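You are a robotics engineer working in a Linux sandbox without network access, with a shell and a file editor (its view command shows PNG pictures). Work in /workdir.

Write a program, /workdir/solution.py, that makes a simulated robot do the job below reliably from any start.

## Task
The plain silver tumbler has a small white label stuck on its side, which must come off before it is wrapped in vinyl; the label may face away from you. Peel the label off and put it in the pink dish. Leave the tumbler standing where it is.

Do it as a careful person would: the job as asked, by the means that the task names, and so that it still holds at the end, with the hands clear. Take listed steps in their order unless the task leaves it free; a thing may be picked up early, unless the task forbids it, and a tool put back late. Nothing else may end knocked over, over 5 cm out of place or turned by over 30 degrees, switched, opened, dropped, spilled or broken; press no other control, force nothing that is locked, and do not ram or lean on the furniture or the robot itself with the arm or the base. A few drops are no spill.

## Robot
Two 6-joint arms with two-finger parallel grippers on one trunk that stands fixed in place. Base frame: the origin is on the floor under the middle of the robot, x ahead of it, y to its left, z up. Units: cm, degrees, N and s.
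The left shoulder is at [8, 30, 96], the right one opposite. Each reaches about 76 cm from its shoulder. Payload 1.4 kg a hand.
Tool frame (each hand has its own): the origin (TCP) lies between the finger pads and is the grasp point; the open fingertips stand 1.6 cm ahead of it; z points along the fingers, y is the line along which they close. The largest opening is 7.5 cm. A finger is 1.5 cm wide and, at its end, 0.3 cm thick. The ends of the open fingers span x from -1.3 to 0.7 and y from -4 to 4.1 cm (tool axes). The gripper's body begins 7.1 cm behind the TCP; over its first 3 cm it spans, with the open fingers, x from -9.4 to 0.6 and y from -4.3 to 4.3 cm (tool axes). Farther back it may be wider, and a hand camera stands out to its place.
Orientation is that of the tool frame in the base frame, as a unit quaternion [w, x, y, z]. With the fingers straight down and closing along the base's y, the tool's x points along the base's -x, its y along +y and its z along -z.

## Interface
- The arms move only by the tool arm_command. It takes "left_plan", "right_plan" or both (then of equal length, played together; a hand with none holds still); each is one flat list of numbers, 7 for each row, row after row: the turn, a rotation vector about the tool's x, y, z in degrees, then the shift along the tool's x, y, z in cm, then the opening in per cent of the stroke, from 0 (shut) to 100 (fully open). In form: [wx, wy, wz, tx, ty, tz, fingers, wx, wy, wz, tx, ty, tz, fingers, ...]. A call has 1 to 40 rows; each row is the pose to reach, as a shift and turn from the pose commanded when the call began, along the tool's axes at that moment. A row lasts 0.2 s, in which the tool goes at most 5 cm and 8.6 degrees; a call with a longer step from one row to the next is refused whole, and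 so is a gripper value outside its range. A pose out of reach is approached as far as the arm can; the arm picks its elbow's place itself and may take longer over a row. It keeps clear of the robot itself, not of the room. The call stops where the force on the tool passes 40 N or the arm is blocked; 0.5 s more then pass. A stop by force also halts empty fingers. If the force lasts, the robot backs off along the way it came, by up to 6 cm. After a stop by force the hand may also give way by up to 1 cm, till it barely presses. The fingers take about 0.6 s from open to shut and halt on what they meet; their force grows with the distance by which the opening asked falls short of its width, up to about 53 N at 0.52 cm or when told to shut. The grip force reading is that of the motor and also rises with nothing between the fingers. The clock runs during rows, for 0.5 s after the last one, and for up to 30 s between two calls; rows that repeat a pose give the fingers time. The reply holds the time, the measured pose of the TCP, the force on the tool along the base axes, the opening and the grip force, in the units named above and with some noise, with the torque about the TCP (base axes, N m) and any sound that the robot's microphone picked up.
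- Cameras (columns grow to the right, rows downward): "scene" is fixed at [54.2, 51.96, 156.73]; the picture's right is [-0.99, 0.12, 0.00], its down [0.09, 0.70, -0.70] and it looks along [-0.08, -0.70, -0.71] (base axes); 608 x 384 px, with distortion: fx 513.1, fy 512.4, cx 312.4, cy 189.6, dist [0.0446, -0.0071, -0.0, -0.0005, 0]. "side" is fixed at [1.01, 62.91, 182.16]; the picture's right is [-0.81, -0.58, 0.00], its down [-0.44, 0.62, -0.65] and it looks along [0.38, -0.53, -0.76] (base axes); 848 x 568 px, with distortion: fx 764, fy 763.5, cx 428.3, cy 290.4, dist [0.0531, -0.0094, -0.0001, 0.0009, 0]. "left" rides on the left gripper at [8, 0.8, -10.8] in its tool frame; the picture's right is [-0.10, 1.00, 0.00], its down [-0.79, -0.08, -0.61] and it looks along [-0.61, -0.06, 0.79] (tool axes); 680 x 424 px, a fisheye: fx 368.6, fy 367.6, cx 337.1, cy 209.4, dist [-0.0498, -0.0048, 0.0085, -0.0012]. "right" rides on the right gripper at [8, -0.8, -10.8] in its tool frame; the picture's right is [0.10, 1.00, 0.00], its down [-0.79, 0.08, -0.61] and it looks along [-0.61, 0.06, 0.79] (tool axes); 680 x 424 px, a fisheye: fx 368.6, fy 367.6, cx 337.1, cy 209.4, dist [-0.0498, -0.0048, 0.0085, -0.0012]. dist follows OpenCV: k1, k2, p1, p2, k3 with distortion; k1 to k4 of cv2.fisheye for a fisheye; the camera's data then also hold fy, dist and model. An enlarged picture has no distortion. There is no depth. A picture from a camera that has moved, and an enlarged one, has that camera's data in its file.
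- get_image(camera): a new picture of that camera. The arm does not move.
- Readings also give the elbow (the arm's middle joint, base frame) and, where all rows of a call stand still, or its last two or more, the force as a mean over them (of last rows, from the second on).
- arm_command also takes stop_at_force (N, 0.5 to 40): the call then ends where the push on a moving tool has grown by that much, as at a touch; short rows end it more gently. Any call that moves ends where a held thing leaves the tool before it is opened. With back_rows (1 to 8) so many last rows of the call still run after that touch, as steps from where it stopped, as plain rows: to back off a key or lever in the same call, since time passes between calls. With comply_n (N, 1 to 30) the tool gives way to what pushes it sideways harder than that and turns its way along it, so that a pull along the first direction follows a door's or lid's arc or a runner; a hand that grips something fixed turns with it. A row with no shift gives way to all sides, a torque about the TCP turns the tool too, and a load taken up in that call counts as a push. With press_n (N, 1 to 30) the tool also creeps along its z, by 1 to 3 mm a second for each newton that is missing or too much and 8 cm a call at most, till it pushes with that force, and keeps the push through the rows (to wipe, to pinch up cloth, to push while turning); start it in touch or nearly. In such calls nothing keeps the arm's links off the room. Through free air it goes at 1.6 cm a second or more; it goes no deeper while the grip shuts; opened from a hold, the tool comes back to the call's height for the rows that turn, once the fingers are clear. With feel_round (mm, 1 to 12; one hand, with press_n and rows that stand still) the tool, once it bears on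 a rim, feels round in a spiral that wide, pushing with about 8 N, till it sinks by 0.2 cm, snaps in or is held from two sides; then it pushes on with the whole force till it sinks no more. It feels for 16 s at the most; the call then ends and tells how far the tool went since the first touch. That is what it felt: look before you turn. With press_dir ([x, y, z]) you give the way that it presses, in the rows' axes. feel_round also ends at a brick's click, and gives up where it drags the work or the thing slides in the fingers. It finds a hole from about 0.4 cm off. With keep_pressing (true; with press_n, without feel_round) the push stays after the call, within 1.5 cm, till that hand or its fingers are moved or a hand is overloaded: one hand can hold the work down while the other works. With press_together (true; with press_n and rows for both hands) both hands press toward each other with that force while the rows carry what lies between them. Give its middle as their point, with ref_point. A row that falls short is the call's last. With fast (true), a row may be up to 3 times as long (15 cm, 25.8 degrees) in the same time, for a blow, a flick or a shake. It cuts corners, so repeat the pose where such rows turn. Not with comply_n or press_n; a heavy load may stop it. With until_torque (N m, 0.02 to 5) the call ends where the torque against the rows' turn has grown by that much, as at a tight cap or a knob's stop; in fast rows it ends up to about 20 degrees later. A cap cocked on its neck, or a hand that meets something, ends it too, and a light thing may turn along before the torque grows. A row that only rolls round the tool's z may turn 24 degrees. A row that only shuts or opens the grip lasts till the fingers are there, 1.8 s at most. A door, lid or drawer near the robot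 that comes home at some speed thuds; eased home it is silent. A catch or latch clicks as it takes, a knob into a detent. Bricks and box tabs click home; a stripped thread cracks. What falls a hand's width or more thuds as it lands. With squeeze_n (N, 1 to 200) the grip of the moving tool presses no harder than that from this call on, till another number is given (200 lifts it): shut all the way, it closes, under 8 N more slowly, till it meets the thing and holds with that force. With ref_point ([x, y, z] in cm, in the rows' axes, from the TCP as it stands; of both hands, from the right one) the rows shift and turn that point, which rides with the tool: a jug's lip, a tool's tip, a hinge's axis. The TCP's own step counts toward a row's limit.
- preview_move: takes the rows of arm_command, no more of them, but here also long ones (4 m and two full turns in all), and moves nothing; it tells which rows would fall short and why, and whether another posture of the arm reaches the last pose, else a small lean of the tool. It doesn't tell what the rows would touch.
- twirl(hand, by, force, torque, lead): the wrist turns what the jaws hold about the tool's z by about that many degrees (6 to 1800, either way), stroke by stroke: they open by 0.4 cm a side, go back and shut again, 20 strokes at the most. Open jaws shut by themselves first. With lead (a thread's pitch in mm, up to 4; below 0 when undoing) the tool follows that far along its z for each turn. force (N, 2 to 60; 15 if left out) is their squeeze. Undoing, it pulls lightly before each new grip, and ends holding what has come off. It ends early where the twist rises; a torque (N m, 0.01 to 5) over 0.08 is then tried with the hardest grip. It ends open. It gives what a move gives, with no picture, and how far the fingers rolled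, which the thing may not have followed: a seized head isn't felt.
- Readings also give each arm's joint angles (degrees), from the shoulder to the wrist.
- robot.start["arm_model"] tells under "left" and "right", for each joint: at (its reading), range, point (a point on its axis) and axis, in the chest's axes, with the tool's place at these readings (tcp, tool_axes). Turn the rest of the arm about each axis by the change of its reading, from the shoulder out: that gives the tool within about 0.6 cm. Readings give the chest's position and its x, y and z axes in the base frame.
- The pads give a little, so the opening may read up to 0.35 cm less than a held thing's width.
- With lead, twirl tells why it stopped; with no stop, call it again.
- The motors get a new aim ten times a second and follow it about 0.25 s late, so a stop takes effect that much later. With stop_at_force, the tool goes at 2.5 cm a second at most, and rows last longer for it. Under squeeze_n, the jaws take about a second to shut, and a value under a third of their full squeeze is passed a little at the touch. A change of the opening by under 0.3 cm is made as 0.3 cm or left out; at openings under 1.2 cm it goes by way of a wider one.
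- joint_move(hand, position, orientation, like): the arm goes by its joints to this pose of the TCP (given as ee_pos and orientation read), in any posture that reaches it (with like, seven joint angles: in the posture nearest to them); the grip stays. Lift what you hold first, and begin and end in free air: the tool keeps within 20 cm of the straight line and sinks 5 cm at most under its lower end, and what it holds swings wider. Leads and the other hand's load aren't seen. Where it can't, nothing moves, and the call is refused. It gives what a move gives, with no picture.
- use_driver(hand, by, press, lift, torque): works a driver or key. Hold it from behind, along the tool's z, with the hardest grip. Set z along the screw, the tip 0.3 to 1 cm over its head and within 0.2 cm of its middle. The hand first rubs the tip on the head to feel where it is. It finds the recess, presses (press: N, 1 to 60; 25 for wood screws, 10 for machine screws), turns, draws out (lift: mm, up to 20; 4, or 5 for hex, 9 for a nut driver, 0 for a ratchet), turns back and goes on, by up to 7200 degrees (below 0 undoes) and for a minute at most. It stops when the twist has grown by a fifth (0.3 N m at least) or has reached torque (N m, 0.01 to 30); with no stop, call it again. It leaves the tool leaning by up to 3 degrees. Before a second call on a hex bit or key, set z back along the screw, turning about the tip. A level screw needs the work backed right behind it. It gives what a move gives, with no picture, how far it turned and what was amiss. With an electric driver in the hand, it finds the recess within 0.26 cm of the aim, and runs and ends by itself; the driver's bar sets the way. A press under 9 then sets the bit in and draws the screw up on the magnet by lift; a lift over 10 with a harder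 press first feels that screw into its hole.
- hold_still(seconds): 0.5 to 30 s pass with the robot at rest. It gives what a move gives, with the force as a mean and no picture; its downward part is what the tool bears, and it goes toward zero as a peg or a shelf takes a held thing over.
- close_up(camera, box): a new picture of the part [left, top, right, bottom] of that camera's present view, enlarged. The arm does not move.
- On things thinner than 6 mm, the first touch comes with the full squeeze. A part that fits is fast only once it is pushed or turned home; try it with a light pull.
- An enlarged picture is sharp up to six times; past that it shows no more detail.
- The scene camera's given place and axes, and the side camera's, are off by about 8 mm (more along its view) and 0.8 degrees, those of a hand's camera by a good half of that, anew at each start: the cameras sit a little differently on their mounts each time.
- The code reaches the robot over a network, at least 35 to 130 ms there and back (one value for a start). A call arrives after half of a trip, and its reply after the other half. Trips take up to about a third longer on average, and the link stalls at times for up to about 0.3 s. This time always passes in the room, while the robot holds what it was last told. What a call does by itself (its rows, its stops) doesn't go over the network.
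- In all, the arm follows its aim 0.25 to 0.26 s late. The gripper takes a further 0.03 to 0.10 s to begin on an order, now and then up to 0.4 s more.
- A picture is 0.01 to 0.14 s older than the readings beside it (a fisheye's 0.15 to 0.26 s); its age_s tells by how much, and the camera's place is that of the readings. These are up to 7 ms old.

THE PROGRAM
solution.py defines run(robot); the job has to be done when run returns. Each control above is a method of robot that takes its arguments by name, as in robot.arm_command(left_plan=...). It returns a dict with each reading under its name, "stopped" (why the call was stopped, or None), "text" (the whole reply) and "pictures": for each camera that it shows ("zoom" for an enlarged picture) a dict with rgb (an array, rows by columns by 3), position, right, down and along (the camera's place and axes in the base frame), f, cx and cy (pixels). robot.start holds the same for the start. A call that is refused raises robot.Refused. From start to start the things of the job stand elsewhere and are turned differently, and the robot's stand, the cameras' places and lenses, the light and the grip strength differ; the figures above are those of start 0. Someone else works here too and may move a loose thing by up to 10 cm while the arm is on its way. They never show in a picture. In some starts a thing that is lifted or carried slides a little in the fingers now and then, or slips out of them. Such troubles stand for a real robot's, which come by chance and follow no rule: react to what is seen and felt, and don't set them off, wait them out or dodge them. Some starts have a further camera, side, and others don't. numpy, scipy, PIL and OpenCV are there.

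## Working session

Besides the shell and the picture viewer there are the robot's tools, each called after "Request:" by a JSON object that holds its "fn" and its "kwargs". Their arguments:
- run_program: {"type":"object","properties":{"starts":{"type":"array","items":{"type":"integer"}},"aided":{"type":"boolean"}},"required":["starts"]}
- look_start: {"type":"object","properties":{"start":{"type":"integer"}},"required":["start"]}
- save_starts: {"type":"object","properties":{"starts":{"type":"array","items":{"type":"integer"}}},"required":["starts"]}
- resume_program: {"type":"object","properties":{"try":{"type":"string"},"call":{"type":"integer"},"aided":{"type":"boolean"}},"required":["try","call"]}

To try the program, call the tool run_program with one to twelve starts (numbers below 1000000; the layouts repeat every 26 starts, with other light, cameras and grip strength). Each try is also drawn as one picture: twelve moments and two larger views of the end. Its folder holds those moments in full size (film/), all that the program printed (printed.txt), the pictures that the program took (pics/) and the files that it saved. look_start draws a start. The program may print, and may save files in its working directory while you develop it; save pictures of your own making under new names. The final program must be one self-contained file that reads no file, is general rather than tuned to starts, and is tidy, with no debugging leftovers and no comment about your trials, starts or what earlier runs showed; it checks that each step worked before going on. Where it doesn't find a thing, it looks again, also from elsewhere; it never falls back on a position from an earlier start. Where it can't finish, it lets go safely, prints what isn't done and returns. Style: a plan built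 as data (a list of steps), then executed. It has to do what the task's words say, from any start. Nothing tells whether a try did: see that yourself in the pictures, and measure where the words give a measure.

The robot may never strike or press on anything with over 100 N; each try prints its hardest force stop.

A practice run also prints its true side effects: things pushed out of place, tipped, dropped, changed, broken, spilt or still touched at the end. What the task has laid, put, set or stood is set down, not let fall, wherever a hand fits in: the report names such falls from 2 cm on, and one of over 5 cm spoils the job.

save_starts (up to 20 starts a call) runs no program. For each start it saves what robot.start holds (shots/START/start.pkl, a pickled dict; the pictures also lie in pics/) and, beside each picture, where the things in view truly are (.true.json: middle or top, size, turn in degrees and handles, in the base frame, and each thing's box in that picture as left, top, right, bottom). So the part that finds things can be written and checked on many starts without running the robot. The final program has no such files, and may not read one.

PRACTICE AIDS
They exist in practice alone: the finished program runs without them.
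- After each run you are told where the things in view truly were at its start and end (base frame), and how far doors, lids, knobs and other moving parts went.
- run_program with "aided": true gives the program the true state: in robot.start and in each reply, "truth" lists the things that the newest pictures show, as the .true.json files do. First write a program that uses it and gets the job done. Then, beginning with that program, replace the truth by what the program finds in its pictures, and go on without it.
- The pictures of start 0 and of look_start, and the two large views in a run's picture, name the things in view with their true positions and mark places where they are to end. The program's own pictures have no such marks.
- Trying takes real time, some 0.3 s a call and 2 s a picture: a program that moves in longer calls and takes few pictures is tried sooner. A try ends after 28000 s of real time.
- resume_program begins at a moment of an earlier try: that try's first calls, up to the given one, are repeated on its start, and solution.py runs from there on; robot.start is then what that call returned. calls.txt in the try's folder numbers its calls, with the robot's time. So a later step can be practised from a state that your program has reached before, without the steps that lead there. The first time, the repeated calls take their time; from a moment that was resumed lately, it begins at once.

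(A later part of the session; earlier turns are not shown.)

```bash
cd /workdir && cat dev/p3.py
```

```text
# -------------------------------------------------------------------- the arms

class Reach:
    """An arm's kinematics, worked out from its model.

    A posture is six angles: the heading of the arm's plane, the upper arm's lean from upright,
    the bends of the elbow and the wrist in that plane, the hand's swing out of it, and its roll.
    """

    def __init__(self, start, side):
        model = start["arm_model"][side]
        chest = Pose(np.array(start["chest position"]), np.array(start["chest axes"]).T)
        tool = Pose(chest.to_base(model["tcp"]), chest.axes @ np.array(model["tool_axes"]).T)
        hub, shoulder, _, elbow, bend, swing, roll = chest.to_base(model["point"])
        axes = np.array(model["axis"]) @ chest.axes.T
        wrist = swing + axes[5] * ((roll - swing) @ axes[5])
        self.hub = hub * [1, 1, 0]
        self.shoulder = np.array([np.linalg.norm((shoulder - hub)[:2]), shoulder[2]])
        self.links = np.linalg.norm([elbow - shoulder, bend - elbow, wrist - bend], axis=1)
        self.wrist = tool.to_own(wrist)
        self.signs = np.round([axes[0][2], 1, 1, 1, -axes[5] @ tool.axes[:, 0], axes[6] @ tool.axes[:, 2]])
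        zero = np.delete(model["at"], 2) - self.signs * self._posture(tool)[0]
        self.ranges = np.delete(model["range"], 2, 0) - zero[:, None]

    def _posture(self, pose):
        """The posture for a pose, and how much farther the arm could stretch there."""
        upper, fore, hand = self.links
        wrist = pose.to_base(self.wrist) - self.hub
        yaw = heading(wrist)
        fingers = turn(0, 0, -yaw) @ pose.axes[:, 2]
        pitch, swing = np.arctan2(-fingers[2], fingers[0]), np.arcsin(fingers[1])
        unrolled = turn(0, 0, yaw) @ turn(0, np.degrees(pitch), 0) @ aimed(np.degrees(swing))
        roll = heading(unrolled.T @ pose.axes[:, 0])
        span = [np.linalg.norm(wrist[:2]) - hand * np.cos(pitch), wrist[2] + hand * np.sin(pitch)] - self.shoulder
        length = np.linalg.norm(span)
        elbow = np.arccos(np.clip((length ** 2 - upper ** 2 - fore ** 2) / (2 * upper * fore), -1, 1))
        lean = np.arctan2(*span) - np.arctan2(fore * np.sin(elbow), upper + fore * np.cos(elbow))
        bends = np.degrees([lean, elbow, pitch + np.pi / 2 - lean - elbow, swing])
        return np.r_[yaw, bends, roll], upper + fore - length

    def _pose(self, posture):
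        yaw, *bends, swing, roll = posture
        leans = np.radians(np.cumsum(bends))
        out, up = self.shoulder + [self.links @ np.sin(leans), self.links @ np.cos(leans)]
        axes = turn(0, 0, yaw) @ turn(0, sum(bends) - 90, 0) @ aimed(swing, 0, roll)
        return Pose(self.hub + out * level(yaw) + up * UP - axes @ self.wrist, axes)

    def spare(self, pose):
        """How much reach is left at a pose; three degrees of a joint count as 1 cm."""
        posture, stretch = self._posture(pose)
        angles = self.signs * posture
        return min(stretch, np.min([angles - self.ranges[:, 0], self.ranges[:, 1] - angles]) / 3)

    def nearest(self, pose, way=None):
        """The pose, drawn in (along a way, if given) as far as keeps the elbow from going straight."""
        if way is None:
            way = unit((self.hub - pose.to_base(self.wrist)) * [1, 1, 0])
        for _ in range(4):
            pose = pose.shifted(max(LEAST_SPARE - self._posture(pose)[1], 0) * way)
        return pose

    def straight(self, start, goal, parts):
        """Poses on the straight way from one pose to the other."""
        rotation = turn_vector(start.axes.T @ goal.axes)
        return [self.nearest(Pose(start.at + part * (goal.at - start.at), start.axes @ turn(*part * rotation)))
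                for part in parts]

    def sweep(self, start, goal, parts):
        """Poses on the way that turns each joint evenly; fingers level at both ends stay so."""
        first, last = (self._posture(self.nearest(pose))[0] for pose in (start, goal))
        return [self._pose(first + part * (last - first)) for part in parts]


class Arm:
    """One arm: what it was told, what it reads and what its camera sees."""

    def __init__(self, robot, side):
        self.robot, self.side = robot, side
        self.reach = Reach(robot.start, side)
        self._read(robot.start)
        self.command = self.home = self.pose
        self.rest = Pose(self.pose.at + REST_LIFT * UP, aimed(*CALIBRATION_TURNS[0]))
        self.opening = self.width
        self.lens = View(robot.start["pictures"][side])     # the camera, in the tool's axes
        self.lens.pose = Pose(self.pose.to_own(self.lens.pose.at), self.pose.axes.T @ self.lens.pose.axes)
        self.camera_error = None

    def _read(self, reply):
        w, x, y, z = reply[self.side + "_orientation"]
        self.pose = Pose(np.array(reply[self.side + "_ee_pos"]), Rotation.from_quat([x, y, z, w]).as_matrix())
        self.width = reply[self.side + "_grip_width"]

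    def _play(self, poses, **options):
        for first in range(0, len(poses), ROWS_PER_CALL):
            batch = poses[first:first + ROWS_PER_CALL]
            rows = [[*turn_vector(self.command.axes.T @ pose.axes), *self.command.to_own(pose.at),
                     np.clip(100 * self.opening / STROKE, 0, 100)] for pose in batch]
            reply = self.robot.arm_command(**{self.side + "_plan": np.ravel(rows).tolist()}, **options)
            self._read(reply)
            self.command = batch[-1]
            stopped = reply["stopped"] or ("out of reach" in reply["text"] and "a pose was out of reach")
            if stopped:
                self.command = self.pose
                raise (Lost if "left the tool" in stopped else Failed)(stopped)

    def move(self, *goals, speed=FAST, sweep=False):
        """Go through the poses, straight or by even turns of the joints, and come to rest."""
        way = self.reach.sweep if sweep else self.reach.straight
        poses = [self.command]
        for goal in goals:
            probes = way(poses[-1], goal, np.linspace(0, 1, 9))
            seconds = 8 * max(max(np.linalg.norm(b.at - a.at) / speed,
                                  np.linalg.norm(turn_vector(a.axes.T @ b.axes)) / TURN_SPEED)
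                              for a, b in zip(probes, probes[1:]))
            phases = np.linspace(0, np.pi, int(seconds / ROW_SECONDS) + 3)[1:]
            poses += way(poses[-1], goal, (1 - np.cos(phases)) / 2)
        self._play(poses[1:] + poses[-1:] * 2)

    def steer(self, goal, speed=SLOW, short_way=None):
        """Move so that the readings end at the goal: the arm trails its command as it does now."""
        command = Pose(goal.at + self.command.at - self.pose.at, self.command.axes @ self.pose.axes.T @ goal.axes)
        self.move(self.reach.nearest(command, short_way), speed=speed)

    def grip(self, opening, **options):
        self.opening = opening
        self._play([self.command] * 6, **options)

    def holds_label(self):
        return self.opening == 0 and abs(self.width - LABEL_WIDTH) < 0.35

    def outward(self, point):
        """The heading from the shoulder to a point."""
        return heading(point - self.reach.hub)

    def look(self, point=None, radius=None):
        """A view of the hand's camera: all of it, or enlarged about a point."""
        offset = 0.0 if self.camera_error is None else self.pose.axes @ self.camera_error
        if point is None:
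            return View(self.robot.get_image(camera=self.side)["pictures"][self.side], offset)
        box = self.lens.box(self.pose.to_own(point - offset), radius)
        return View(self.robot.close_up(camera=self.side, box=box)["pictures"]["zoom"], offset)

    def calibrate(self):
        """Measure where the camera sits, by the open fingertips, until two grounds give the same."""
        self.opening = STROKE
        errors = []
        for angles in CALIBRATION_TURNS:
            self.move(Pose(self.rest.at, aimed(*angles)))
            error = camera_error(self.look(self.pose.to_base(TIP), 5.5), self.pose, self.width)
            if error is None:
                continue
            agreeing = [other for other in errors if np.linalg.norm(other - error) < 0.15]
            errors.append(error)
            if agreeing:
                self.camera_error = np.mean([error, *agreeing], 0)
                return
        if not errors:
            raise Failed("the hand's camera does not make out the fingertips")
        self.camera_error = np.median(errors, 0)

    def hidden(self):
        """The part of the camera's picture that the fingers, and a label between them, may cover."""
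        label = itertools.product((-2.0, 2.3), (-1.1, 1.1), (TIP[2],))
        points = np.array([*finger_points(self.width + 0.4), *label])
        corners = self.lens.project(points if self.camera_error is None else points - self.camera_error)
        mask = np.zeros(self.lens.grey.shape, np.uint8)
        return cv2.fillConvexPoly(mask, cv2.convexHull(corners.astype(np.int32)), 1)


def finger_points(opening):
    """Points on the outer faces of the fingers, in the tool's axes."""
    return [(x, side * (opening / 2 + TIP_THICKNESS + 0.36 * back), TIP[2] - back)
            for back in np.arange(0, 7.2, 0.5) for side in (-1, 1)
            for x in np.linspace(0.6, -0.3 - 1.15 * back, 2 + int(back))]


def hand_points(opening):
    """Points on the fingers, the gripper's body and its camera, in the tool's axes."""
    body = itertools.product(np.linspace(0.6, -9.4, 9), np.linspace(-4.5, 4.5, 9), (-7.1, -10.1))
    camera = itertools.product((4.0, 7.0, 8.6, 10.2), (-2.0, 0.0, 2.0), (-10.0, -13.2))
    return np.array([*finger_points(opening), *body, *camera])


def arm_points(reach, pose, opening):
    """Points on the hand, the wrist and the forearm, in the base frame."""
    wrist = pose.to_base(reach.wrist)
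    outward = unit((wrist - reach.hub) * [1, 1, 0])
    aside = np.cross(UP, outward)
    above = unit(np.cross(pose.axes[:, 2], aside))
    block = [wrist + 4 * a * aside + b * above + 4 * c * pose.axes[:, 2]
             for a in (-1, 1) for b in (-4, 2, 8) for c in (-1, 1)]
    forearm = [wrist + 5 * a * aside - b * outward for a in (-1, 1) for b in range(0, 25, 4)]
    return np.concatenate([pose.to_base(hand_points(opening)), block, forearm])


def gap_to_cylinder(points, foot, radius, height):
    """How near the points come to an upright cylinder."""
    beside = np.linalg.norm(points[:, :2] - foot[:2], axis=1) - radius
    over = points[:, 2] - foot[2] - height
    return np.min(np.minimum(np.maximum(beside, over), 0) + np.hypot(np.maximum(beside, 0), np.maximum(over, 0)))


class Relief:
    """The heights of the dish, what lies in it and the table around it, in the dish's axes."""

    CELL, SPAN = 0.2, 30.0

    def __init__(self, scraps):
        radius = np.linalg.norm(grid(*[np.arange(-self.SPAN, self.SPAN, self.CELL)] * 2), axis=-1)
        heights = np.interp(radius, [DISH_FOOT_RADIUS, DISH_RADIUS, DISH_RADIUS + 0.1, DISH_RADIUS + 0.2],
                            [DISH_FLOOR, DISH_HEIGHT, DISH_HEIGHT, 0.6])
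        heights[self._cells(np.reshape(scraps, (-1, 3)))] = DISH_FLOOR + SCRAP_HEIGHT
        self.heights = cv2.dilate(heights, disc(5))

    def _cells(self, points):
        cells = np.clip((points[..., :2] + self.SPAN) / self.CELL + 0.5, 0, 2 * self.SPAN / self.CELL - 1).astype(int)
        return cells[..., 0], cells[..., 1]

    def lowest(self, axes, spots):
        """How low the fingertips can bring the label over each spot."""
        label = itertools.product(np.linspace(-1.6, 2.0, 7), (-0.8, 0.0, 0.8), (TIP[2],))
        wrist = itertools.product((-4.4,), (-4.0, 4.0), (-17.0, -24.0))
        points = np.array([*hand_points(RELEASE_OPENING), *label, *wrist]) - TIP
        margins = 0.15 + 0.05 * np.linalg.norm(points, axis=1)
        points = points @ axes.T
        return np.max(self.heights[self._cells(spots[:, None] + points)] + margins - points[:, 2], axis=1)
```

```bash
cd /workdir && head -c 29000 dev/p4.py
```

```text
# --------------------------------------------------------------------- the job

def label_on(foot, yaw):
    """The pose of a label on the tumbler's wall, for a hand that comes heading yaw."""
    return Pose(foot + LABEL_HEIGHT * UP - TUMBLER_RADIUS * level(yaw), aimed(yaw))


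def pinch_pose(label, depth, lean):
    """The tool's pose with its tips at a depth beyond the label's face, aimed at the tumbler's axis."""
    tilt, swing = lean
    axis = Pose(label.to_base([0, 0, TUMBLER_RADIUS]), label.axes @ turn(swing, 0, 0))
    return tool_pose(axis.to_base([0, 0, depth - TUMBLER_RADIUS]), axis.axes @ turn(0, tilt, 0))


class Release(NamedTuple):
    """How the hand is turned in the dish, and over which spots it comes in and lets go."""
    yaw: float
    pitch: float
    roll: float
    entry: np.ndarray = np.zeros(3)
    spot: np.ndarray = np.zeros(3)


class Job:
    """What is known of the things, and the steps that the plan is made of."""

    def __init__(self, robot):
        self.robot = robot
        self.arms = [Arm(robot, side) for side in ("right", "left")]
        self.cameras = [name for name in ("scene", "side") if name in robot.start["pictures"]]
        self.tumbler = self.tumbler_from_afar = self.label = None
        self.dish = self.relief = self.white_before = self.release = None
        self.attempt = 0                # how often the present step was begun before

    # -- getting about

    def room(self, pose):
        """How near the arm comes to the tumbler, the dish or the table at a pose."""
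        points = arm_points(self.arm.reach, pose, self.arm.opening)
        gaps = [points[:, 2].min() - TABLE_Z]
        if self.tumbler is not None:
            gaps.append(gap_to_cylinder(points, self.tumbler, TUMBLER_RADIUS, TUMBLER_HEIGHT))
        if self.dish is not None:
            gaps.append(gap_to_cylinder(points, self.dish.at, DISH_RADIUS, DISH_HEIGHT))
        return min(gaps)

    def travel(self, goal, speed=FAST):
        """Go to a pose, directly or by way of poses nearer to the robot, clear of the things."""
        arm, reach = self.arm, self.arm.reach
        wanted = min(5.0, self.room(arm.command), self.room(goal)) - 0.5
        for (back, lift), ends in itertools.product(DETOURS, ([arm.command], [goal], [arm.command, goal])):
            ways = [pose.shifted(lift * UP - back * level(arm.outward(pose.at))) for pose in ends if back or lift]
            stops = [arm.command, *ways, goal]
            passed = (pose for ends in zip(stops, stops[1:]) for pose in reach.sweep(*ends, np.linspace(0, 1, 12)))
            if all(reach.spare(reach.nearest(pose)) > 0 for pose in stops[1:]) and all(
                    self.room(pose) > wanted for pose in passed):
                return arm.move(*stops[1:], speed=speed, sweep=True)
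        raise Failed("no clear way for the arm")

    def get_clear(self):
        """Take the fingers off the tumbler or out of the dish."""
        arm = self.arm
        if self.tumbler is None or arm.command is arm.home:
            return
        if arm.opening < PINCH_OPENING and not arm.holds_label():
            arm.grip(PINCH_OPENING)
        tip = arm.pose.to_base(TIP)
        if tip[2] < TABLE_Z + 9:
            arm.move(arm.command.shifted(5 * UP), speed=SLOW)
        elif gap_to_cylinder(tip[None], self.tumbler, TUMBLER_RADIUS, TUMBLER_HEIGHT) < 4:
            arm.move(arm.command.shifted(-8 * arm.command.axes[:, 2]), speed=SLOW)

    def park(self):
        """Bring the hand over the place where it started, unless it never left."""
        if self.arm.command is not self.arm.home:
            self.travel(self.arm.rest)

    def use(self, arm):
        """Go on with this arm."""
        if arm is not self.arm:
            self.park()
            self.arm = arm
        if arm.camera_error is None:
            arm.calibrate()

    # -- seeing

    def fixed_views(self):
        return [View(self.robot.get_image(camera=name)["pictures"][name]) for name in self.cameras]

    def all_views(self):
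        """Views of the table from the fixed cameras and, raised out of their way, from the hands."""
        views = []
        for arm in sorted(self.arms, key=lambda other: other is not self.arm):
            turned = aimed(-np.sign(arm.home.at[1]) * 30, *((HOVER[0], 90) if arm.holds_label() else (60, 0)))
            lookout = Pose(arm.rest.at + 5 * UP + (15 * turned[:, 2] if arm.holds_label() else 0), turned)
            if arm is self.arm and arm.command is not arm.home:
                self.travel(lookout, speed=CARRY)
            else:
                arm.move(arm.rest, lookout)
            views.append(arm.look())
        return views + self.fixed_views()

    def locate_dish(self, views):
        score, foot = find_dish(views)
        if score < 0.25:
            raise Failed("no pink dish in sight")
        self.dish = Pose(foot, np.eye(3))

    def see_dish(self):
        """Measure the dish with the hand's camera."""
        view = self.arm.look()
        dish = fit_dish(view, Pose(find_dish([view])[1], np.eye(3)), self.arm.hidden())
        if dish is None:
            raise Failed("the hand does not see the dish")
        self.dish = dish
        return view

    def look_into_dish(self):
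        """Bring the camera steeply over the dish, measure it and take an enlarged view."""
        arm, hidden = self.arm, self.arm.hidden()
        around = self.dish.at + (DISH_RADIUS + 2) * level(np.arange(0, 360, 15.0)) + DISH_HEIGHT * UP

        def merit(pose):
            seen = arm.lens.shows(pose.to_own(around)) & (arm.lens.sample(hidden, pose.to_own(around)) == 0)
            steep = unit(pose.to_base(arm.lens.pose.at) - self.dish.at)[2]
            return min(arm.reach.spare(pose), self.room(pose) - 5, 1) + seen.mean() + 3 * min(steep, 0.87)

        outward = arm.outward(self.dish.at)
        turns = itertools.product(outward + np.array([0, -20, 20]), (60, 45, 30), (0, -90, 90))
        poses = [tool_pose(self.dish.at + up * UP - back * level(outward) - aside * axes[:, 0], axes)
                 for axes in itertools.starmap(aimed, turns)
                 for up, back, aside in itertools.product((16, 20), (0, 4, 8, 12), (0, -4))]
        self.travel(max(poses, key=merit))
        self.see_dish()
        return arm.look(self.dish.to_base(2 * UP), DISH_RADIUS + 1.5)

    def see_label(self, span):
        """Measure the label afresh, near where it was."""
        label = find_label(self.arm.look(self.label.at, span + 1.5), [self.label], span)
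        if label is None:
            raise Failed("the label is not where it was")
        self.label = label
        self.tumbler = label.to_base([LABEL_HEIGHT, 0, TUMBLER_RADIUS])

    def spot_label(self, arm, yaw):
        """Look at the tumbler with a hand that heads yaw; tell whether it has found the label."""
        facing = label_on(self.tumbler, yaw)
        vantage = Pose(facing.to_base([-5, 0, -22]), facing.axes @ turn(0, 35, 0))
        if arm.reach.spare(vantage) < 0.5:
            return False
        self.use(arm)
        arm.opening = STROKE
        self.travel(vantage)
        guesses = [label_on(self.tumbler, yaw + swing) for swing in (0, -25, 25, -50, 50)]
        label = find_label(arm.look(facing.at, 10), guesses, 8)
        if label is None:
            self.tumbler = self.tumbler_from_afar = find_tumbler(self.fixed_views())
            return False
        self.label = label
        self.see_label(2)
        return True

    def misfit(self, lean):
        """How far the fingertips stand from the label's middle, and how far they have yet to swing."""
        wanted, pose = pinch_pose(self.label, 0, lean), self.arm.pose
        return wanted.to_own(pose.to_base(TIP)) - TIP, turn_vector(pose.axes.T @ wanted.axes)[0]

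    def check_grip(self):
        if not self.arm.holds_label():
            raise Lost(f"the fingers hold no label (opening {self.arm.width} cm)")

    def check_dish_unmoved(self):
        if not shows_dish(self.arm.look(), self.dish, self.arm.hidden()):
            raise Failed("the dish is not where it was")

    # -- choosing the arm and its poses

    def merit(self, arm):
        """How well an arm reaches both the label and the dish."""
        outward = arm.outward(self.dish.at)
        over_dish, in_dish = (arm.reach.spare(tool_pose(self.dish.at + height * UP, aimed(outward, pitch, 90)))
                              for height, pitch in ((10, HOVER[0]), (2, 30)))
        at_label = arm.reach.spare(tool_pose(self.label.at, self.label.axes))
        return min(2.5 * (at_label + 1.5), over_dish + 5, in_dish)

    def best_lean(self):
        """The least tilt and swing of the fingers that leave the arm some reach at the label."""
        def spare(lean):
            return self.arm.reach.spare(pinch_pose(self.label, PINCH_PRESS, lean).shifted(-DESCENT_LAG * UP))

        swing = PINCH_SWINGS[min(self.attempt, len(PINCH_SWINGS) - 1)]
        leans = [(tilt, 0) for tilt in PINCH_TILTS]
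        leans += [(PINCH_TILTS[-1], part * swing) for part in (-0.5, 0.5, -1, 1)]
        if max(map(spare, leans)) < -4:
            raise Failed("the label is out of reach")
        return next((lean for lean in leans if spare(lean) > 1.2), max(leans, key=spare))

    def over_dish(self, release, pitch, up=0.0, back=0.0):
        """The lowest pose with this pitch on the way to a release, or one so far above and behind it."""
        axes = aimed(release.yaw, pitch, release.roll)
        spot = release.spot if pitch == release.pitch else release.entry
        height = self.relief.lowest(axes, spot[None])[0] + up
        return tool_pose(self.dish.to_base(spot + height * UP - back * level(release.yaw)), self.dish.axes @ axes)

    def hover(self, release):
        """A pose before the dish from which the camera, straight beside the fingers, sees all of it."""
        pitch, up, back = HOVER
        return self.over_dish(release._replace(roll=np.copysign(90, release.roll)), pitch, up + self.attempt, back)

    def allows(self, pose):
        """Whether the arm reaches a pose, clear of the tumbler."""
        reach = self.arm.reach
        return reach.spare(pose) > 0.6 and gap_to_cylinder(
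            arm_points(reach, pose, RELEASE_OPENING), self.tumbler, TUMBLER_RADIUS, TUMBLER_HEIGHT) > 3

    def plan_release(self):
        """Choose the spots and the hand's turn that let the label go nearest to the dish's floor."""
        spots = grid(*[np.linspace(-2.8, 2.8, 9)] * 2).reshape(-1, 3)
        spots = spots[np.linalg.norm(spots, axis=1) < 3.0]
        off_middle = 0.04 * np.sum(spots ** 2, 1)
        options = []
        for swing, roll in itertools.product(np.arange(-60, 61, 15.0), (-90, -75, 75, 90)):
            yaw = self.arm.outward(self.dish.at) + swing
            entry_costs = self.relief.lowest(aimed(yaw, ENTRY[0], roll), spots) + 2 * off_middle
            way_in = Release(yaw, 90, roll, spots[np.argmin(entry_costs)])
            stages = self.hover(way_in), self.over_dish(way_in, *APPROACH), self.over_dish(way_in, *ENTRY)
            if not all(map(self.allows, stages)):
                continue
            change = np.linalg.norm(turn_vector(self.arm.command.axes.T @ aimed(yaw, 0, roll)))
            for pitch in RELEASE_PITCHES:
                if self.arm.reach.spare(self.over_dish(way_in, pitch)) < -1:
                    continue
                heights = self.relief.lowest(aimed(yaw, pitch, roll), spots)
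                costs = (np.maximum(heights, LOW_ENOUGH) + off_middle + entry_costs.min()
                         + 0.003 * (abs(swing) + 2 * pitch + change))
                options += [(cost, way_in._replace(pitch=pitch, spot=spot))
                            for cost, spot, height in zip(costs, spots, heights) if height < HIGHEST_RELEASE]
        for _, release in sorted(options, key=lambda option: option[0]):
            if self.allows(self.over_dish(release, release.pitch, -DESCENT_LAG)):
                self.release = release
                return
        raise Failed("the dish is out of reach")

    # -- the steps

    def survey(self):
        views = self.all_views() if self.attempt else self.fixed_views()
        self.tumbler = self.tumbler_from_afar = find_tumbler(views)
        self.label = label_on(self.tumbler, 0.0)
        self.locate_dish(views)

    def inspect_dish(self):
        self.use(max(self.arms, key=self.merit))
        view = self.look_into_dish()
        self.relief = Relief(find_scraps(view, self.dish))
        self.white_before = white_area(view, self.dish)

    def look_for_label(self):
        first = heading(self.label.axes[:, 2])
        for swing in VANTAGES:
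            self.label = label_on(self.tumbler, first + swing)
            if self.spot_label(self.arm if abs(swing) < 30 else max(self.arms, key=self.merit), first + swing):
                break
        else:
            raise Failed("no label in sight")
        best, yaw = max(self.arms, key=self.merit), heading(self.label.axes[:, 2])
        if self.merit(best) > self.merit(self.arm) + 3 and self.merit(self.arm) < 0:
            if not any(self.spot_label(best, yaw + swing) for swing in VANTAGES[:3]):
                raise Failed("the other hand does not see the label")
        self.plan_release()

    def close_in(self):
        arm = self.arm
        arm.opening = PINCH_OPENING
        self.travel(pinch_pose(self.label, -10, self.best_lean()))
        self.see_label(3)
        lean = self.best_lean()
        arm.steer(pinch_pose(self.label, -5.5, lean), speed=5)
        self.see_label(1.5)
        for depth in PINCH_DEPTHS:
            _, swing = self.misfit(lean)
            axes = arm.pose.axes @ turn(swing if depth < -1 else 0, 0, 0)
            arm.steer(tool_pose(pinch_pose(self.label, depth, lean).to_base(TIP), axes),
                      speed=SLOW if depth < 0 else SLOW / 2, short_way=-self.label.axes[:, 2])
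            self.see_label(1)
        off, swing = self.misfit(lean)
        if abs(off[0]) > 0.7 or abs(off[1]) > 0.3 or off[2] < 0.2 or abs(swing) > 2:
            raise Failed(f"the fingertips are {off.round(1)} cm and {swing:.1f} degrees off the label")

    def pinch(self):
        self.arm.grip(0.0, squeeze_n=PINCH_FORCE)
        self.check_grip()

    def peel(self):
        arm = self.arm
        away = -self.label.axes[:, 2]
        arm.move(arm.command.shifted(3 * away), speed=1.2)
        arm.move(arm.command.shifted(6 * away), speed=SLOW)
        self.check_grip()

    def carry(self):
        if self.attempt:
            self.locate_dish(self.all_views())
        for _ in range(3):
            expected = self.dish.at
            self.plan_release()
            self.travel(self.hover(self.release), speed=CARRY)
            self.check_grip()
            self.see_dish()
            if np.linalg.norm(self.dish.at - expected) < 2.5:
                return
        raise Failed("the dish keeps moving")

    def set_down(self):
        arm, release = self.arm, self.release
        arm.steer(self.over_dish(release, *APPROACH))
        self.check_dish_unmoved()
        arm.steer(self.over_dish(release, *ENTRY))
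        arm.move(arm.command.shifted(JOINT_PLAY * UP))
        for stage in (((ENTRY[0] + release.pitch) / 2, 0.5), (release.pitch, 0.4), (release.pitch, 0)):
            arm.steer(self.over_dish(release, *stage))
        self.check_grip()
        self.check_dish_unmoved()
        arm.grip(RELEASE_OPENING)
        arm.move(arm.command.shifted(5 * UP), speed=SLOW)

    def check_dish(self):
        if self.attempt:
            self.locate_dish(self.all_views())
        if white_area(self.look_into_dish(), self.dish) < self.white_before + 0.7:
            raise Failed("the label is not seen in the dish")

    def check_tumbler(self):
        seen = find_tumbler(self.all_views() if self.attempt else self.fixed_views())
        if all(np.linalg.norm((seen - place)[:2]) > 4 for place in (self.tumbler, self.tumbler_from_afar)):
            raise Failed("the tumbler is not seen standing in its place")

    def let_go(self):
        """Lay a label that is still held on the table, and take the hand away."""
        arm = self.arm
        if arm.holds_label():
            spots = [self.tumbler * [1, 1, 0] + (TABLE_Z + 2.5) * UP - 16 * level(yaw) for yaw in range(-90, 91, 15)]
            poses = [tool_pose(spot, aimed(arm.outward(spot), 45, roll)) for spot in spots for roll in (-90, 90)]
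            low = max(poses, key=lambda pose: min(arm.reach.spare(pose), self.room(pose.shifted(UP)), 3))
            self.travel(low.shifted(8 * UP), speed=CARRY)
            arm.steer(low)
            arm.grip(RELEASE_OPENING)
            self.get_clear()
        self.park()


class Step(NamedTuple):
    name: str
    action: Callable
    tries: int                  # how often it may fail before the job is given up
    if_failed: Callable         # the action of the step to go on from
    if_lost: Callable = None    # the same where the label has left the fingers


PLAN = [
    Step("find the tumbler and the dish", Job.survey, 3, Job.survey),
    Step("look into the dish", Job.inspect_dish, 3, Job.survey),
    Step("find the label", Job.look_for_label, 2, Job.survey),
    Step("set the fingertips beside the label", Job.close_in, 5, Job.look_for_label),
    Step("pinch the label", Job.pinch, 4, Job.look_for_label),
    Step("peel it off", Job.peel, 4, Job.peel, Job.look_for_label),
    Step("carry it to the dish", Job.carry, 4, Job.carry, Job.check_dish),
    Step("set it down in the dish", Job.set_down, 4, Job.carry, Job.check_dish),
    Step("see that it lies in the dish", Job.check_dish, 2, Job.check_dish),
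    Step("take the hand away", Job.park, 2, Job.park),
    Step("see that the tumbler stands", Job.check_tumbler, 2, Job.check_tumbler),
]


def trouble_in(action, job):
    """Do an action; return what went wrong in it, or None."""
    try:
        action(job)
    except (Failed, job.robot.Refused) as trouble:
        print(f"  trouble: {trouble}")
        return trouble


def run(robot):
    job = Job(robot)
    begun, failed = Counter(), Counter()
    index = 0
    while index < len(PLAN):
        step = PLAN[index]
        print(step.name)
        job.attempt = begun[step]
        begun[step] += 1
        trouble = trouble_in(step.action, job)
        if trouble is None:
            index += 1
            continue
        failed[step] += 1
        trouble_in(Job.get_clear, job)
        if failed[step] == step.tries:
            trouble_in(Job.let_go, job)
            print("Not done:", "; ".join(step.name for step in PLAN[index:]))
            return
        resume = step.if_lost if isinstance(trouble, Lost) and step.if_lost else step.if_failed
        index = [step.action for step in PLAN].index(resume)
    print("Done: the label lies in the pink dish and the tumbler stands where it was.")
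```

```bash
cd /workdir && cat dev/dbg.py && cat dev/lg.py dev/sm.py dev/t10.py dev/t21.py dev/ld.py && cat dev/t18.py && ls runs | tail -60
```

```text
# ======== dev only
np.set_printoptions(precision=2, suppress=True, linewidth=200)
_run = run
class _Spy:
    def __init__(s, robot):
        s._r = robot; s.start = robot.start; s.Refused = robot.Refused; s.n = 0
    def __getattr__(s, name):
        f = getattr(s._r, name)
        def g(**kw):
            r = f(**kw); s.n += 1; s.text = r.get('text')
            if name == 'arm_command':
                side = 'left' if 'left_plan' in kw else 'right'
                print(f"  #{s.n} t={r['t']} {side} {r[side+'_ee_pos']} w={r[side+'_grip_width']} {r['stopped'] or ''}", [(t['name'][:5], t['centre']) for t in r.get('truth') or () if t['name'] == 'size label'])
            elif r.get('truth'):
                print(f"  #{s.n} {name}", [(t['name'][:5], t['centre'], t.get('yaw'), t.get('tilt')) for t in r['truth'] if t['name'] in ('size label', 'blank tumbler', 'scrap dish')])
            return r
        return g
_see = Job.see_label
def _see2(s, span):
    _see(s, span); a = s.arm
    print('     label-tip', a.pose.to_own(s.label.at) - TIP, 'rot', turn_vector(a.pose.axes.T @ s.label.axes), 'at', s.label.at, 'spare %.1f' % a.reach.spare(a.command))
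Job.see_label = _see2
_sd = Job.see_dish
def _sd2(s, **kw):
    v = _sd(s, **kw); a = s.arm; r = s.release
    print('     dish', s.dish.at, 'tilt', turn_vector(s.dish.axes)[:2], 'tip', s.dish.to_own(a.pose.to_base(TIP)), 'pitch %.0f' % np.degrees(np.arcsin(-(s.dish.axes.T @ a.pose.axes)[2, 2])), 'low %.2f' % (s.relief.lowest(s.dish.axes.T @ a.pose.axes, s.dish.to_own(a.pose.to_base(TIP))[None] * [1, 1, 0])[0] if r else 0), 'plan', *((r.entry[:2], r.spot[:2], np.array(r[:3]).round()) if r else ()), 'spare %.1f' % a.reach.spare(a.command))
    return v
Job.see_dish = _sd2
_bl = Job.best_lean
def _bl2(s):
    r = _bl(s); print('     lean', r, s.arm.side, 'spare %.2f' % s.arm.reach.spare(pinch_pose(s.label, PINCH_PRESS, r).shifted(-DESCENT_LAG * UP))); return r
Job.best_lean = _bl2
_wa = white_area
def white_area(v, d):
    r = _wa(v, d); print('     white %.2f' % r); return r
_ce = camera_error
def camera_error(*a):
    r = _ce(*a); print('     camera error', r); return r
_play = Arm._play
def _play2(s, poses, **o):
    _play(s, poses, **o)
    d = s.command.at - s.pose.at; r = turn_vector(s.pose.axes.T @ s.command.axes)
    if np.linalg.norm(d) > 3 or np.linalg.norm(r) > 8:
        print('  trouble: DIVERGED', d, r, 'rows', len(poses), 'spare', np.array([s.reach.spare(p) for p in poses[::2]]))
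        print(s.robot.text)
Arm._play = _play2
_shd = shows_dish
def shows_dish(view, dish, hidden):
    wall = dish.to_base((DISH_RADIUS - 1) * level(np.arange(0, 360, 10.0)) + (DISH_HEIGHT - 0.7) * UP)
    wall = wall[view.shows(wall) & (view.sample(hidden, wall) == 0)]
    print('     shows', np.sum(view.sample(pinkness(view), wall) > 0.5), 'of', len(wall)); return _shd(view, dish, hidden)
import builtins
_lines = []
def print(*a): _lines.append(' '.join(str(x) for x in a))
def run(robot):
    try: _run(_Spy(robot))
    finally:
        open('log.txt', 'w').write('\n'.join(_lines) + '\n')
        for l in _lines:
            if l.startswith(('  trouble', 'Not done')): builtins.print(l[:110])


import sys,re
for s in sys.argv[2:]:
    print('=====',s);on=sys.argv[1]=='-'
    for l in open(s+'/log.txt'):
        on=on or l.startswith(sys.argv[1])
        l=re.sub(r"\('(\w)\w* ?', ",r"\1(",l.rstrip()).replace(', ',',').replace('get_image','img').replace('close_up','zoom')
        if on: print(l[:200])
import sys,re
for d in sys.argv[1:]:
    L=open(d+'/log.txt').read().split('\n')
    ce=[l.split('error ')[1].replace(' ','').replace('0.','.') if 'None' in l else re.sub(' +',',',l.split('error ')[1]).replace('0.','.') for l in L if 'camera error' in l]
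    tip=[re.sub(' +',' ',l[15:].split(' at ')[0]) for l,n in zip(L,L[1:]) if n.startswith('pinch')]
    sh=[l[11:].replace(' of ','/') for l in L if l.startswith('     shows')];wh=[l[11:] for l in L if l.startswith('     white')]
    M=[l for l in L if ' w=' in l];rel=[re.search(r"'size ', \[([^\]]*)",x) for l,n,o in zip(M,M[1:],M[2:]) if re.search(r'w=2\.[12]',n) and 'w=1.' in l for x in(l,o)]
    print(d[5:],' '.join(ce),'|',*tip,'|',*sh,'| white',*wh,'| z',*[m.group(1).split(', ')[2] for m in rel if m],[re.sub(' +',' ',l[l.index('plan')+5:l.index(' spare')]) for l in L if ' plan [' in l][-1:])
exec(open('/workdir/dev/ld.py').read());exec(open('dev/lay.py').read())
class R: pass
rng=np.random.default_rng(0)
for i in range(26):
    r=R();r.start=pickle.load(open(f'shots/{i}/start.pkl','rb'));L=LAY[i]
    j=Job(r);j.tumbler=np.r_[L[:2],80.];j.dish=Pose(np.r_[L[2:],80.],np.eye(3));j.label=label_on(j.tumbler,0.)
    j.arm=a=max(j.arms,key=j.merit)
    c=grid(*[np.arange(-.8,.9,.2)]*2).reshape(-1,3);c=c[np.linalg.norm(c,axis=1)<1.0];w=level(rng.uniform(0,360))
    j.relief=Relief(np.concatenate([c+1.5*w,c-1.1*w]));lean=j.best_lean();a.command=pinch_pose(j.label,-9,lean)
    t0=time.time();j.plan_release();dt=time.time()-t0;r=j.release
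    h=lambda p:j.dish.to_own(j.over_dish(r,p).to_base(TIP))[2]
    print(i,a.side[0],r.entry[:2],r.spot[:2],'swing %.0f pitch %d roll %d'%(r.yaw-a.outward(j.dish.at),r.pitch,r.roll),'entry %.1f mid %.1f rel %.1f'%(h(7),h((7+r.pitch)/2),h(r.pitch)),'%.1fs'%dt)
exec(open('/workdir/dev/ld.py').read())
class R: pass
r=R();r.start=pickle.load(open('shots/4/start.pkl','rb'))
def white2(view, dish, d=25, t=0.12):
    step = 0.1
    opening = grid(*[np.arange(-DISH_RADIUS, DISH_RADIUS, step)] * 2)
    within = np.linalg.norm(opening, axis=-1) < DISH_RADIUS - 0.4
    red, green = (view.sample(np.log(blur(view.rgb[..., c], 1.5) + 6), dish.to_base(opening + DISH_HEIGHT * UP)) for c in (0, 1))
    pink = np.where(within, red - green, np.median((red - green)[within]))
    pale = (cv2.morphologyEx(pink, cv2.MORPH_BLACKHAT, disc(d)) > t) & (pink < np.median(pink[within]) - 0.18) & (green > np.median(green[within]) - 0.25)
    return np.sum(pale & within) * step ** 2
for d in sorted(glob.glob('runs/03[1-9]_*')):
    fs=sorted(glob.glob(d+'/pics/*.png'));out=[]
    for a,b in zip(fs,fs[1:]):
        if a.endswith(('left.png','right.png')) and b.endswith('zoom.png') and int(os.path.basename(a)[:3])+1==int(os.path.basename(b)[:3]):
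            arm=Arm(r,a.split('_')[-1][:-4]);arm.width=7.5 if not out else 2.2
            v=View(pic(a));dish=fit_dish(v,Pose(find_dish([v])[1],np.eye(3)),arm.hidden())
            if dish is None: continue
            z=View(pic(b));out.append('%.1f/%.1f/%.1f'%(white_area(z,dish),white2(z,dish),white2(z,dish,21,.15)))
    print(d[5:],*out)
exec(open('/workdir/dev/full.py').read())
import json,glob,os,pickle,time
np.set_printoptions(precision=2,suppress=True,linewidth=200)
def pic(path):
    d=json.load(open(path.replace('.png','.json')));d['rgb']=cv2.imread(path)[...,::-1];return d
exec(open('/workdir/dev/mock.py').read())
from multiprocessing import Pool
def f(i):
    global rng;rng=np.random.default_rng(i);L=LAY[i%26];trial(i%26,L[:2],L[2:])
Pool(4).map(f,range(26))
021_start23
022_start0
022_start2
022_start23
022_start5
023_start11
023_start14
023_start2
023_start23
023_start25
023_start5
024_start117
024_start13
024_start143
024_start169
024_start195
024_start39
024_start65
024_start91
025_start195
026_start195
027_start143
028_start14
029_start14
030_start22
030_start3
031_start12
031_start14
031_start2
031_start7
032_start12
032_start13
032_start14
032_start23
033_start23
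034_start13
034_start19
034_start23
034_start3
034_start4
034_start9
035_start13
035_start19
035_start26
035_start27
035_start3
035_start31
035_start32
035_start4
036_start30
036_start34
036_start36
036_start37
036_start40
036_start41
036_start42
036_start43
037_start41
038_start41
039_start41
```

```bash
cd /workdir && cat dev/mock.py && cat dev/lay.py && python3 dev/sm.py runs/03[1-6]_* | cut -c1-220
```

```text
# kinematic mock: no pictures, vision answered from the truth
exec(open('/workdir/dev/ld.py').read());exec(open('/workdir/dev/lay.py').read())
import builtins,sys,copy
class Refused(Exception): pass
class Mock:
    Refused=Refused
    def __init__(s,i,tum,dish,yaw=0.,faults=(),event=None):
        s.event=event
        s.start=pickle.load(open(f'/workdir/shots/{i}/start.pkl','rb'))
        s.tum=np.r_[tum,80.];s.dish=np.r_[dish,80.];s.label=label_on(s.tum,yaw);s.held=None;s.on=True;s.dropped=None
        s.arms={k:Arm(s,k) for k in('left','right')};s.t=0;s.notes=[];s.faults=Counter(faults);s.minroom=9;s.maxpitch=0
    def fault(s,k):
        if s.faults[k]>0: s.faults[k]-=1;return True
    def reply(s,**k):
        r=dict(stopped=None,text='',pictures={});r.update(k)
        for n,a in s.arms.items():
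            x,y,z,w=Rotation.from_matrix(a.pose.axes).as_quat();r[n+'_ee_pos']=a.pose.at.tolist();r[n+'_orientation']=[w,x,y,z];r[n+'_grip_width']=a.width
        return r
    def arm_command(s,**k):
        n='left' if 'left_plan' in k else 'right';a=s.arms[n];rows=np.reshape(k[n+'_plan'],(-1,7));p0=prev=a.pose;assert len(rows)<=40
        for r in rows:
            p=Pose(p0.to_base(r[3:6]),p0.axes@turn(*r[:3]))
            if np.linalg.norm(p.at-prev.at)>5 or np.linalg.norm(turn_vector(prev.axes.T@p.axes))>8.6: s.notes.append('STEP');raise Refused('step')
            if a.reach.spare(p)<-.3: s.notes.append('REACH %s'%a.reach._posture(p)[0].round());return s.reply(text='out of reach')
            prev=a.pose=p;s.t+=.2;tip=p.to_base(TIP)
            if r[6]==0 and s.on and np.linalg.norm(tip-s.label.at)<1 and not s.fault('pinch'): s.held=n;s.on=False
            if r[6]>0 and s.held==n: s.held=None;s.dropped=tip
            a.width=1.6 if s.held==n else r[6]*.075
            if s.held==n and tip[2]>88: s.maxpitch=max(s.maxpitch,abs(np.degrees(np.arcsin(p.axes[2,2]))))
            pts=arm_points(a.reach,p,a.width)
            if np.linalg.norm(tip-s.label.at)>6: s.minroom=min(s.minroom,gap_to_cylinder(pts,s.tum,3.7,20.5))
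            if np.linalg.norm((tip-s.dish)[:2])>7: s.minroom=min(s.minroom,gap_to_cylinder(pts,s.dish,5.4,3))
        if s.event and s.t>s.event[0]:
            _,what,by=s.event;s.event=None;by=np.r_[by,0];s.notes.append('moved %s %s at %.0f'%(what,by[:2].round(),s.t))
            if what=='dish':
                s.dish=s.dish+by
                if s.dropped is not None: s.dropped=s.dropped+by
            else: s.tum=s.tum+by;s.label=s.label.shifted(by)
        s.t+=.5;return s.reply()
    def get_image(s,camera): return s.reply(pictures={camera:s.picture(camera)})
    def close_up(s,camera,box): return s.reply(pictures={'zoom':s.picture(camera)})
    def picture(s,c):
        d=dict(s.start['pictures'][c])
        if c in s.arms:
            a=s.arms[c];d['position']=a.pose.to_base(a.lens.pose.at);d['right'],d['down'],d['along']=(a.pose.axes@a.lens.pose.axes).T
        return d
M=None;rng=np.random.default_rng(1)
find_tumbler=lambda v:M.tum+rng.normal(0,1.,3)*[1,1,0]
find_dish=lambda v:(0 if M.fault('dish') else .5,M.dish+rng.normal(0,1.,3)*[1,1,0])
def fit_dish(v,g,h):
    rim=M.dish+5.4*level(np.arange(0,360,10.))+3*UP;f=np.mean(v.shows(rim)&(v.sample(h,rim)==0))
    if f<.95: M.notes.append('seen %.1f'%f)
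    return None if f<.6 or M.fault('fit') else Pose(M.dish+rng.normal(0,.3,3),np.eye(3))
shows_dish=lambda v,d,h:np.linalg.norm((d.at-M.dish)[:2])<2.5 and not M.fault('shows')
white_area=lambda *a:0 if M.dropped is None or np.linalg.norm((M.dropped-M.dish)[:2])>4 else 3
def find_scraps(*a):
    c=grid(*[np.arange(-.8,.9,.2)]*2).reshape(-1,3);c=c[np.linalg.norm(c,axis=1)<1.0];w=level(rng.uniform(0,360));return np.concatenate([c+1.5*w,c-1.1*w])
def find_label(v,g,span):
    near=min(np.abs(x.to_own(v.pose.at+(M.label.at-v.pose.at)*np.linalg.norm(x.at-v.pose.at)/np.linalg.norm(M.label.at-v.pose.at))[:2]).max() for x in g)<span and abs(np.log(np.linalg.norm(g[0].at-v.pose.at)/np.linalg.norm(M.label.at-v.pose.at)))<.3
    ok=near and M.on and v.shows(M.label.at) and unit(M.label.at-v.pose.at)@M.label.axes[:,2]>.45 and not M.fault('label')
    return M.label if ok else None
camera_error=lambda *a:np.zeros(3)
def trial(i,tum,dish,**k):
    global M,print
    M=Mock(i,tum,dish,**k);out=[];print=lambda *a:out.append(' '.join(map(str,a)))
    t0=time.time()
    try: run(M)
    finally: print=builtins.print
    tr=[(out[j-1][:14],l[11:]) for j,l in enumerate(out) if l.startswith('  trouble')]
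    print(i,np.round(tum),np.round(dish),out[-1][:28 if out[-1][0]=='N' else 4],'t %.0f room %.1f pitch %.0f'%(M.t,M.minroom,M.maxpitch),'drop',None if M.dropped is None else (M.dropped-M.dish).round(1),M.notes or '',tr or '',flush=True)
LAY="0 67 10 51.8 -9;1 72 5 66.6 -22.8;2 72 5 77.4 -12.9;3 72 0 60.1 -23.7;4 72 10 77.2 -10;5 72 0 60.4 -5.5;6 77 10 64.3 2.1;7 72 10 59.9 -6.2;8 72 5 76.2 -17;9 72 5 73.5 -15.3;10 72 5 57.7 -5.9;11 77 0 58.7 -8.5;12 77 5 60.6 -19.1;13 77 5 69.3 -18.9;14 77 5 79.7 -12.1;15 72 10 65.1 -7.5;16 72 5 64.9 -8.4;17 67 5 56.1 -10.8;18 72 5 71.8 -10.5;19 72 10 54.2 .8;20 67 5 69.2 -12.1;21 72 5 64.6 -19.3;22 72 0 62.8 -14;23 77 5 71.3 -24;24 67 10 63 -2.2;25 67 5 50.4 -13"
LAY=[[float(x) for x in l.split()[1:]] for l in LAY.split(';')]
031_start12 [.76,.14,.11] | [-0.03 0.3 -0.28] rot [ 1.19 6.22 -0.07] | | white 0.76 3.07 | z 82.2 80.8 ['[-0.7 -0.7] [ 12. 51. -75.]']
031_start14 [,.04,.31,-.06] | [ 0.57 0.22 -0.43] rot [ 1.58 5.96 -0.55] | | white 0.93 3.99 | z 83.2 80.8 ['[-2.1 0. ] [14. 31. 75.]']
031_start2 [,.55,-.74,-.26] | [ 0.04 0.1 -0.34] rot [ 0.87 -2.94 -0.2 ] | | white 0.93 3.47 | z 84.0 80.8 ['[-1.4 0.7] [ 29. 39. -75.]']
031_start7 [,.62,.15,-.55] | [ 0.03 0.06 -0.31] rot [-0.3 -2.43 0.47] | | white 0.85 3.65 | z 82.5 81.6 ['[-1.4 0. ] [-34. 51. -75.]']
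032_start12 [.77,.15,.11] | [ 0.01 0.14 -0.33] rot [ 1.4 6.89 -0.16] | | white 0.77 2.97 | z 82.3 80.8 ['[-0.7 -0.7] [ 12. 51. -75.]']
032_start13 None None [-.42,.36,.31] | [ 0.16 -0.03 -0.36] rot [ 0.4 1.12 -0.3 ] | | white 0.80 3.94 | z 82.8 80.4 ['[-0.7 0. ] [11. 51. 75.]']
032_start14 [,.04,.32,-.07] | [ 0.22 0.09 -0.34] rot [ 1.73 6.02 -0.83] | | white 0.91 3.93 | z 84.4 80.9 ['[-2.1 0. ] [14. 31. 75.]']
032_start23 [-.56,.03,-.02] | [-0.06 0.17 -0.33] rot [ 1.42 6.99 -0.84] | | white 0.89 1.70 | z 82.7 80.8 ['[-1.4 0. ] [ 5. 51. 75.]']
033_start23 [-.57,.04,-.02] | [-0.01 0.14 -0.31] rot [ 1.44 6.79 -0.4 ] | | white 0.92 4.03 | z 82.7 81.0 ['[-1.4 0. ] [ 5. 51. 75.]']
034_start13 None None None None [-.43,.37,.32] None [-.62,-.13,1.25] None None None [-.45,.31,.33] | [ 0.13 -0.09 -0.33] rot [ 0.09 1.1 -0.41] | | white 0.77 0.80 3.90 | z 82.7 80.4 ['[-0.7 0. ] [11. 51. 75.]']
034_start19 [-.53,-.06,.35] None [-.54,-.09,.43] | [-0.1 0.02 -0.4 ] rot [-0.3 -3.64 -0.16] | | white 0.72 3.90 | z 81.6 80.4 ['[-0.7 1.4] [-15. 51. 75.]']
034_start23 None [-.54,.11,-.03] [-.53,.04,-.04] | [ 0.11 0.15 -0.33] rot [ 1.77 7.39 -0.91] | | white 0.87 3.49 | z 82.8 80.9 ['[-1.4 0. ] [ 5. 51. -75.]']
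034_start3 [-.3,.67,1.07] [-.43,.47,1.03] [-.31,.66,1.03] | [-0.05 -0.02 -0.31] rot [ 0.84 -3.17 0.07] | | white 0.86 4.10 | z 81.9 80.4 ['[0. 1.4] [-23. 51. 75.]']
034_start4 [,.29,-.11,.22] None [,.31,-.09,.18] | [ 0.06 -0.1 -0.3 ] rot [-0.48 -2.87 -0.76] | | white 0.85 3.99 | z 83.9 80.4 ['[-2.8 0. ] [16. 39. 90.]']
034_start9 [,.41,.14,-.26] None [,.41,.15,-.3,] | [ 0.02 0.05 -0.34] rot [ 0.21 -1.98 -0.97] | | white 0.83 4.03 | z 82.6 80.7 ['[-1.4 -0.7] [ 28. 51. -75.]']
035_start13 [-.44,.45,.2,] [-.47,.42,.23] | [ 0.02 0.19 -0.42] rot [ 0.2 -0.18 0.61] | 32/34 21/21 | white 0.78 3.97 | z 83.1 80.4 ['[-0.7 0. ] [10. 51. 75.]']
035_start19 [-.54,-.05,.38] [-.54,-.06,.39] | [-0.05 0.06 -0.38] rot [-0.07 -3.09 -0.34] | 36/36 18/18 | white 0.79 3.87 | z 81.8 80.4 ['[-0.7 1.4] [-15. 51. 75.]']
035_start26 [-.13,-.27,-.06] [-.16,-.26,-.08] | [ 0.1 -0.01 -0.24] rot [-0.43 -4.07 -0.22] | 32/36 20/20 | white 7.59 3.40 3.49 | z 82.6 81.6 ['[-0.7 0. ] [-41. 47. -75.]']
035_start27 [-.1,.1,-.44] [-.13,.12,-.45] | [-0.05 -0.03 -0.38] rot [ 0.03 -2.99 -0.31] | 34/36 18/18 | white 0.80 4.12 | z 82.3 81.2 ['[-0.7 -1.4] [ 7. 51. -75.]']
035_start3 [-.31,.67,1.06] None [-.28,.68,1.03] | [-0.1 -0.09 -0.33] rot [-0.25 -2.55 0.16] | 36/36 20/20 | white 0.81 3.76 | z 82.7 80.4 ['[-1.4 0. ] [-23. 51. -75.]']
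035_start31 [-.19,.14,1.08] [-.17,.13,1.12] | [ 0.17 -0.02 -0.36] rot [-0.06 -3.66 0.3 ] | 34/36 20/20 | white 0.70 3.89 | z 83.0 80.4 ['[-1.4 0. ] [-34. 51. -75.]']
035_start32 [.18,.61,.35] [.18,.59,.32] | [-0.08 0.03 -0.32] rot [ 0.28 -3.08 -0.49] | 36/36 21/21 | white 0.67 2.67 | z 82.4 80.8 ['[-1.4 0.7] [-25. 51. -75.]']
035_start4 [,.3,-.09,.18] [,.32,-.05,.18] | [ 0.22 -0.01 -0.26] rot [ 0.17 -3.43 -0.24] | 36/36 22/22 | white 0.87 4.00 | z 84.5 80.4 ['[-1.4 0. ] [ 2. 39. 75.]']
036_start30 [-.19,.33,.35] [-.2,.38,.33] | [ 0.06 -0.1 -0.28] rot [-0.11 -3.46 -0.28] | 36/36 22/22 | white 0.79 3.94 | z 84.1 80.4 ['[-1.4 -0.7] [-0.7 0.7] [ 32. 36. -75.]']
036_start34 [-.47,.02,-.07] [-.48,.05,-.07] | [ 0.01 0.01 -0.26] rot [-0.01 -3.39 0.02] | 34/36 20/20 | white 0.79 3.85 | z 83.8 80.4 ['[-2.1 0. ] [-0.7 0.7] [-4. 45. 75.]']
036_start36 [,.02,.06,-.,] [,.02,.05,-.01] | [ 0.11 0.16 -0.32] rot [-0.23 -3.08 0.04] | 36/36 22/22 | white 0.70 3.81 | z 82.6 80.4 ['[-1.4 0.7] [-0.7 0.7] [-21. 60. -75.]']
036_start37 [-.7,-.23,.81] [-.72,-.24,.82] | [ 0.13 0.03 -0.35] rot [-0.24 -3.76 0.29] | 36/36 | white 0.70 2.22 | z ['[-1.4 0.7] [0.7 1.4] [-38. 48. 75.]']
036_start40 [-.09,.32,.24] [-.15,.35,.22] | [ 0.1 0.09 -0.28] rot [1.57 5.41 0.54] | 36/36 22/22 | white 0.94 1.32 1.58 | z 83.2 80.8 ['[-1.4 -0.7] [-1.4 0.7] [ 29. 30. -75.]']
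036_start41 [-1.14,-.28,.41] [-1.14,-.26,.44] | [-0.09 0.06 -0.3 ] rot [-0.08 -2.69 -0. ] | 36/36 22/22 | white 0.66 3.54 | z 86.0 80.4 ['[-1.4 0.7] [0. 1.4] [-32. 45. 75.]']
036_start42 [,.8,.14,-.78] None [,.81,.15,-.79] | [ 0. -0.02 -0.35] rot [-0.19 -3.31 -0.12] | 36/36 20/20 | white 0.77 3.85 | z 81.8 80.4 ['[-1.4 -0.7] [-1.4 0.7] [20. 60. 75.]']
036_start43 [-.55,.45,.5,] [-.59,.49,.44] | [ 0.04 -0.08 -0.27] rot [-1.1 -3.18 -0.21] | 34/36 | white 0.68 3.89 | z ['[-1.4 0.7] [-1.4 0. ] [-25. 60. -75.]']
```

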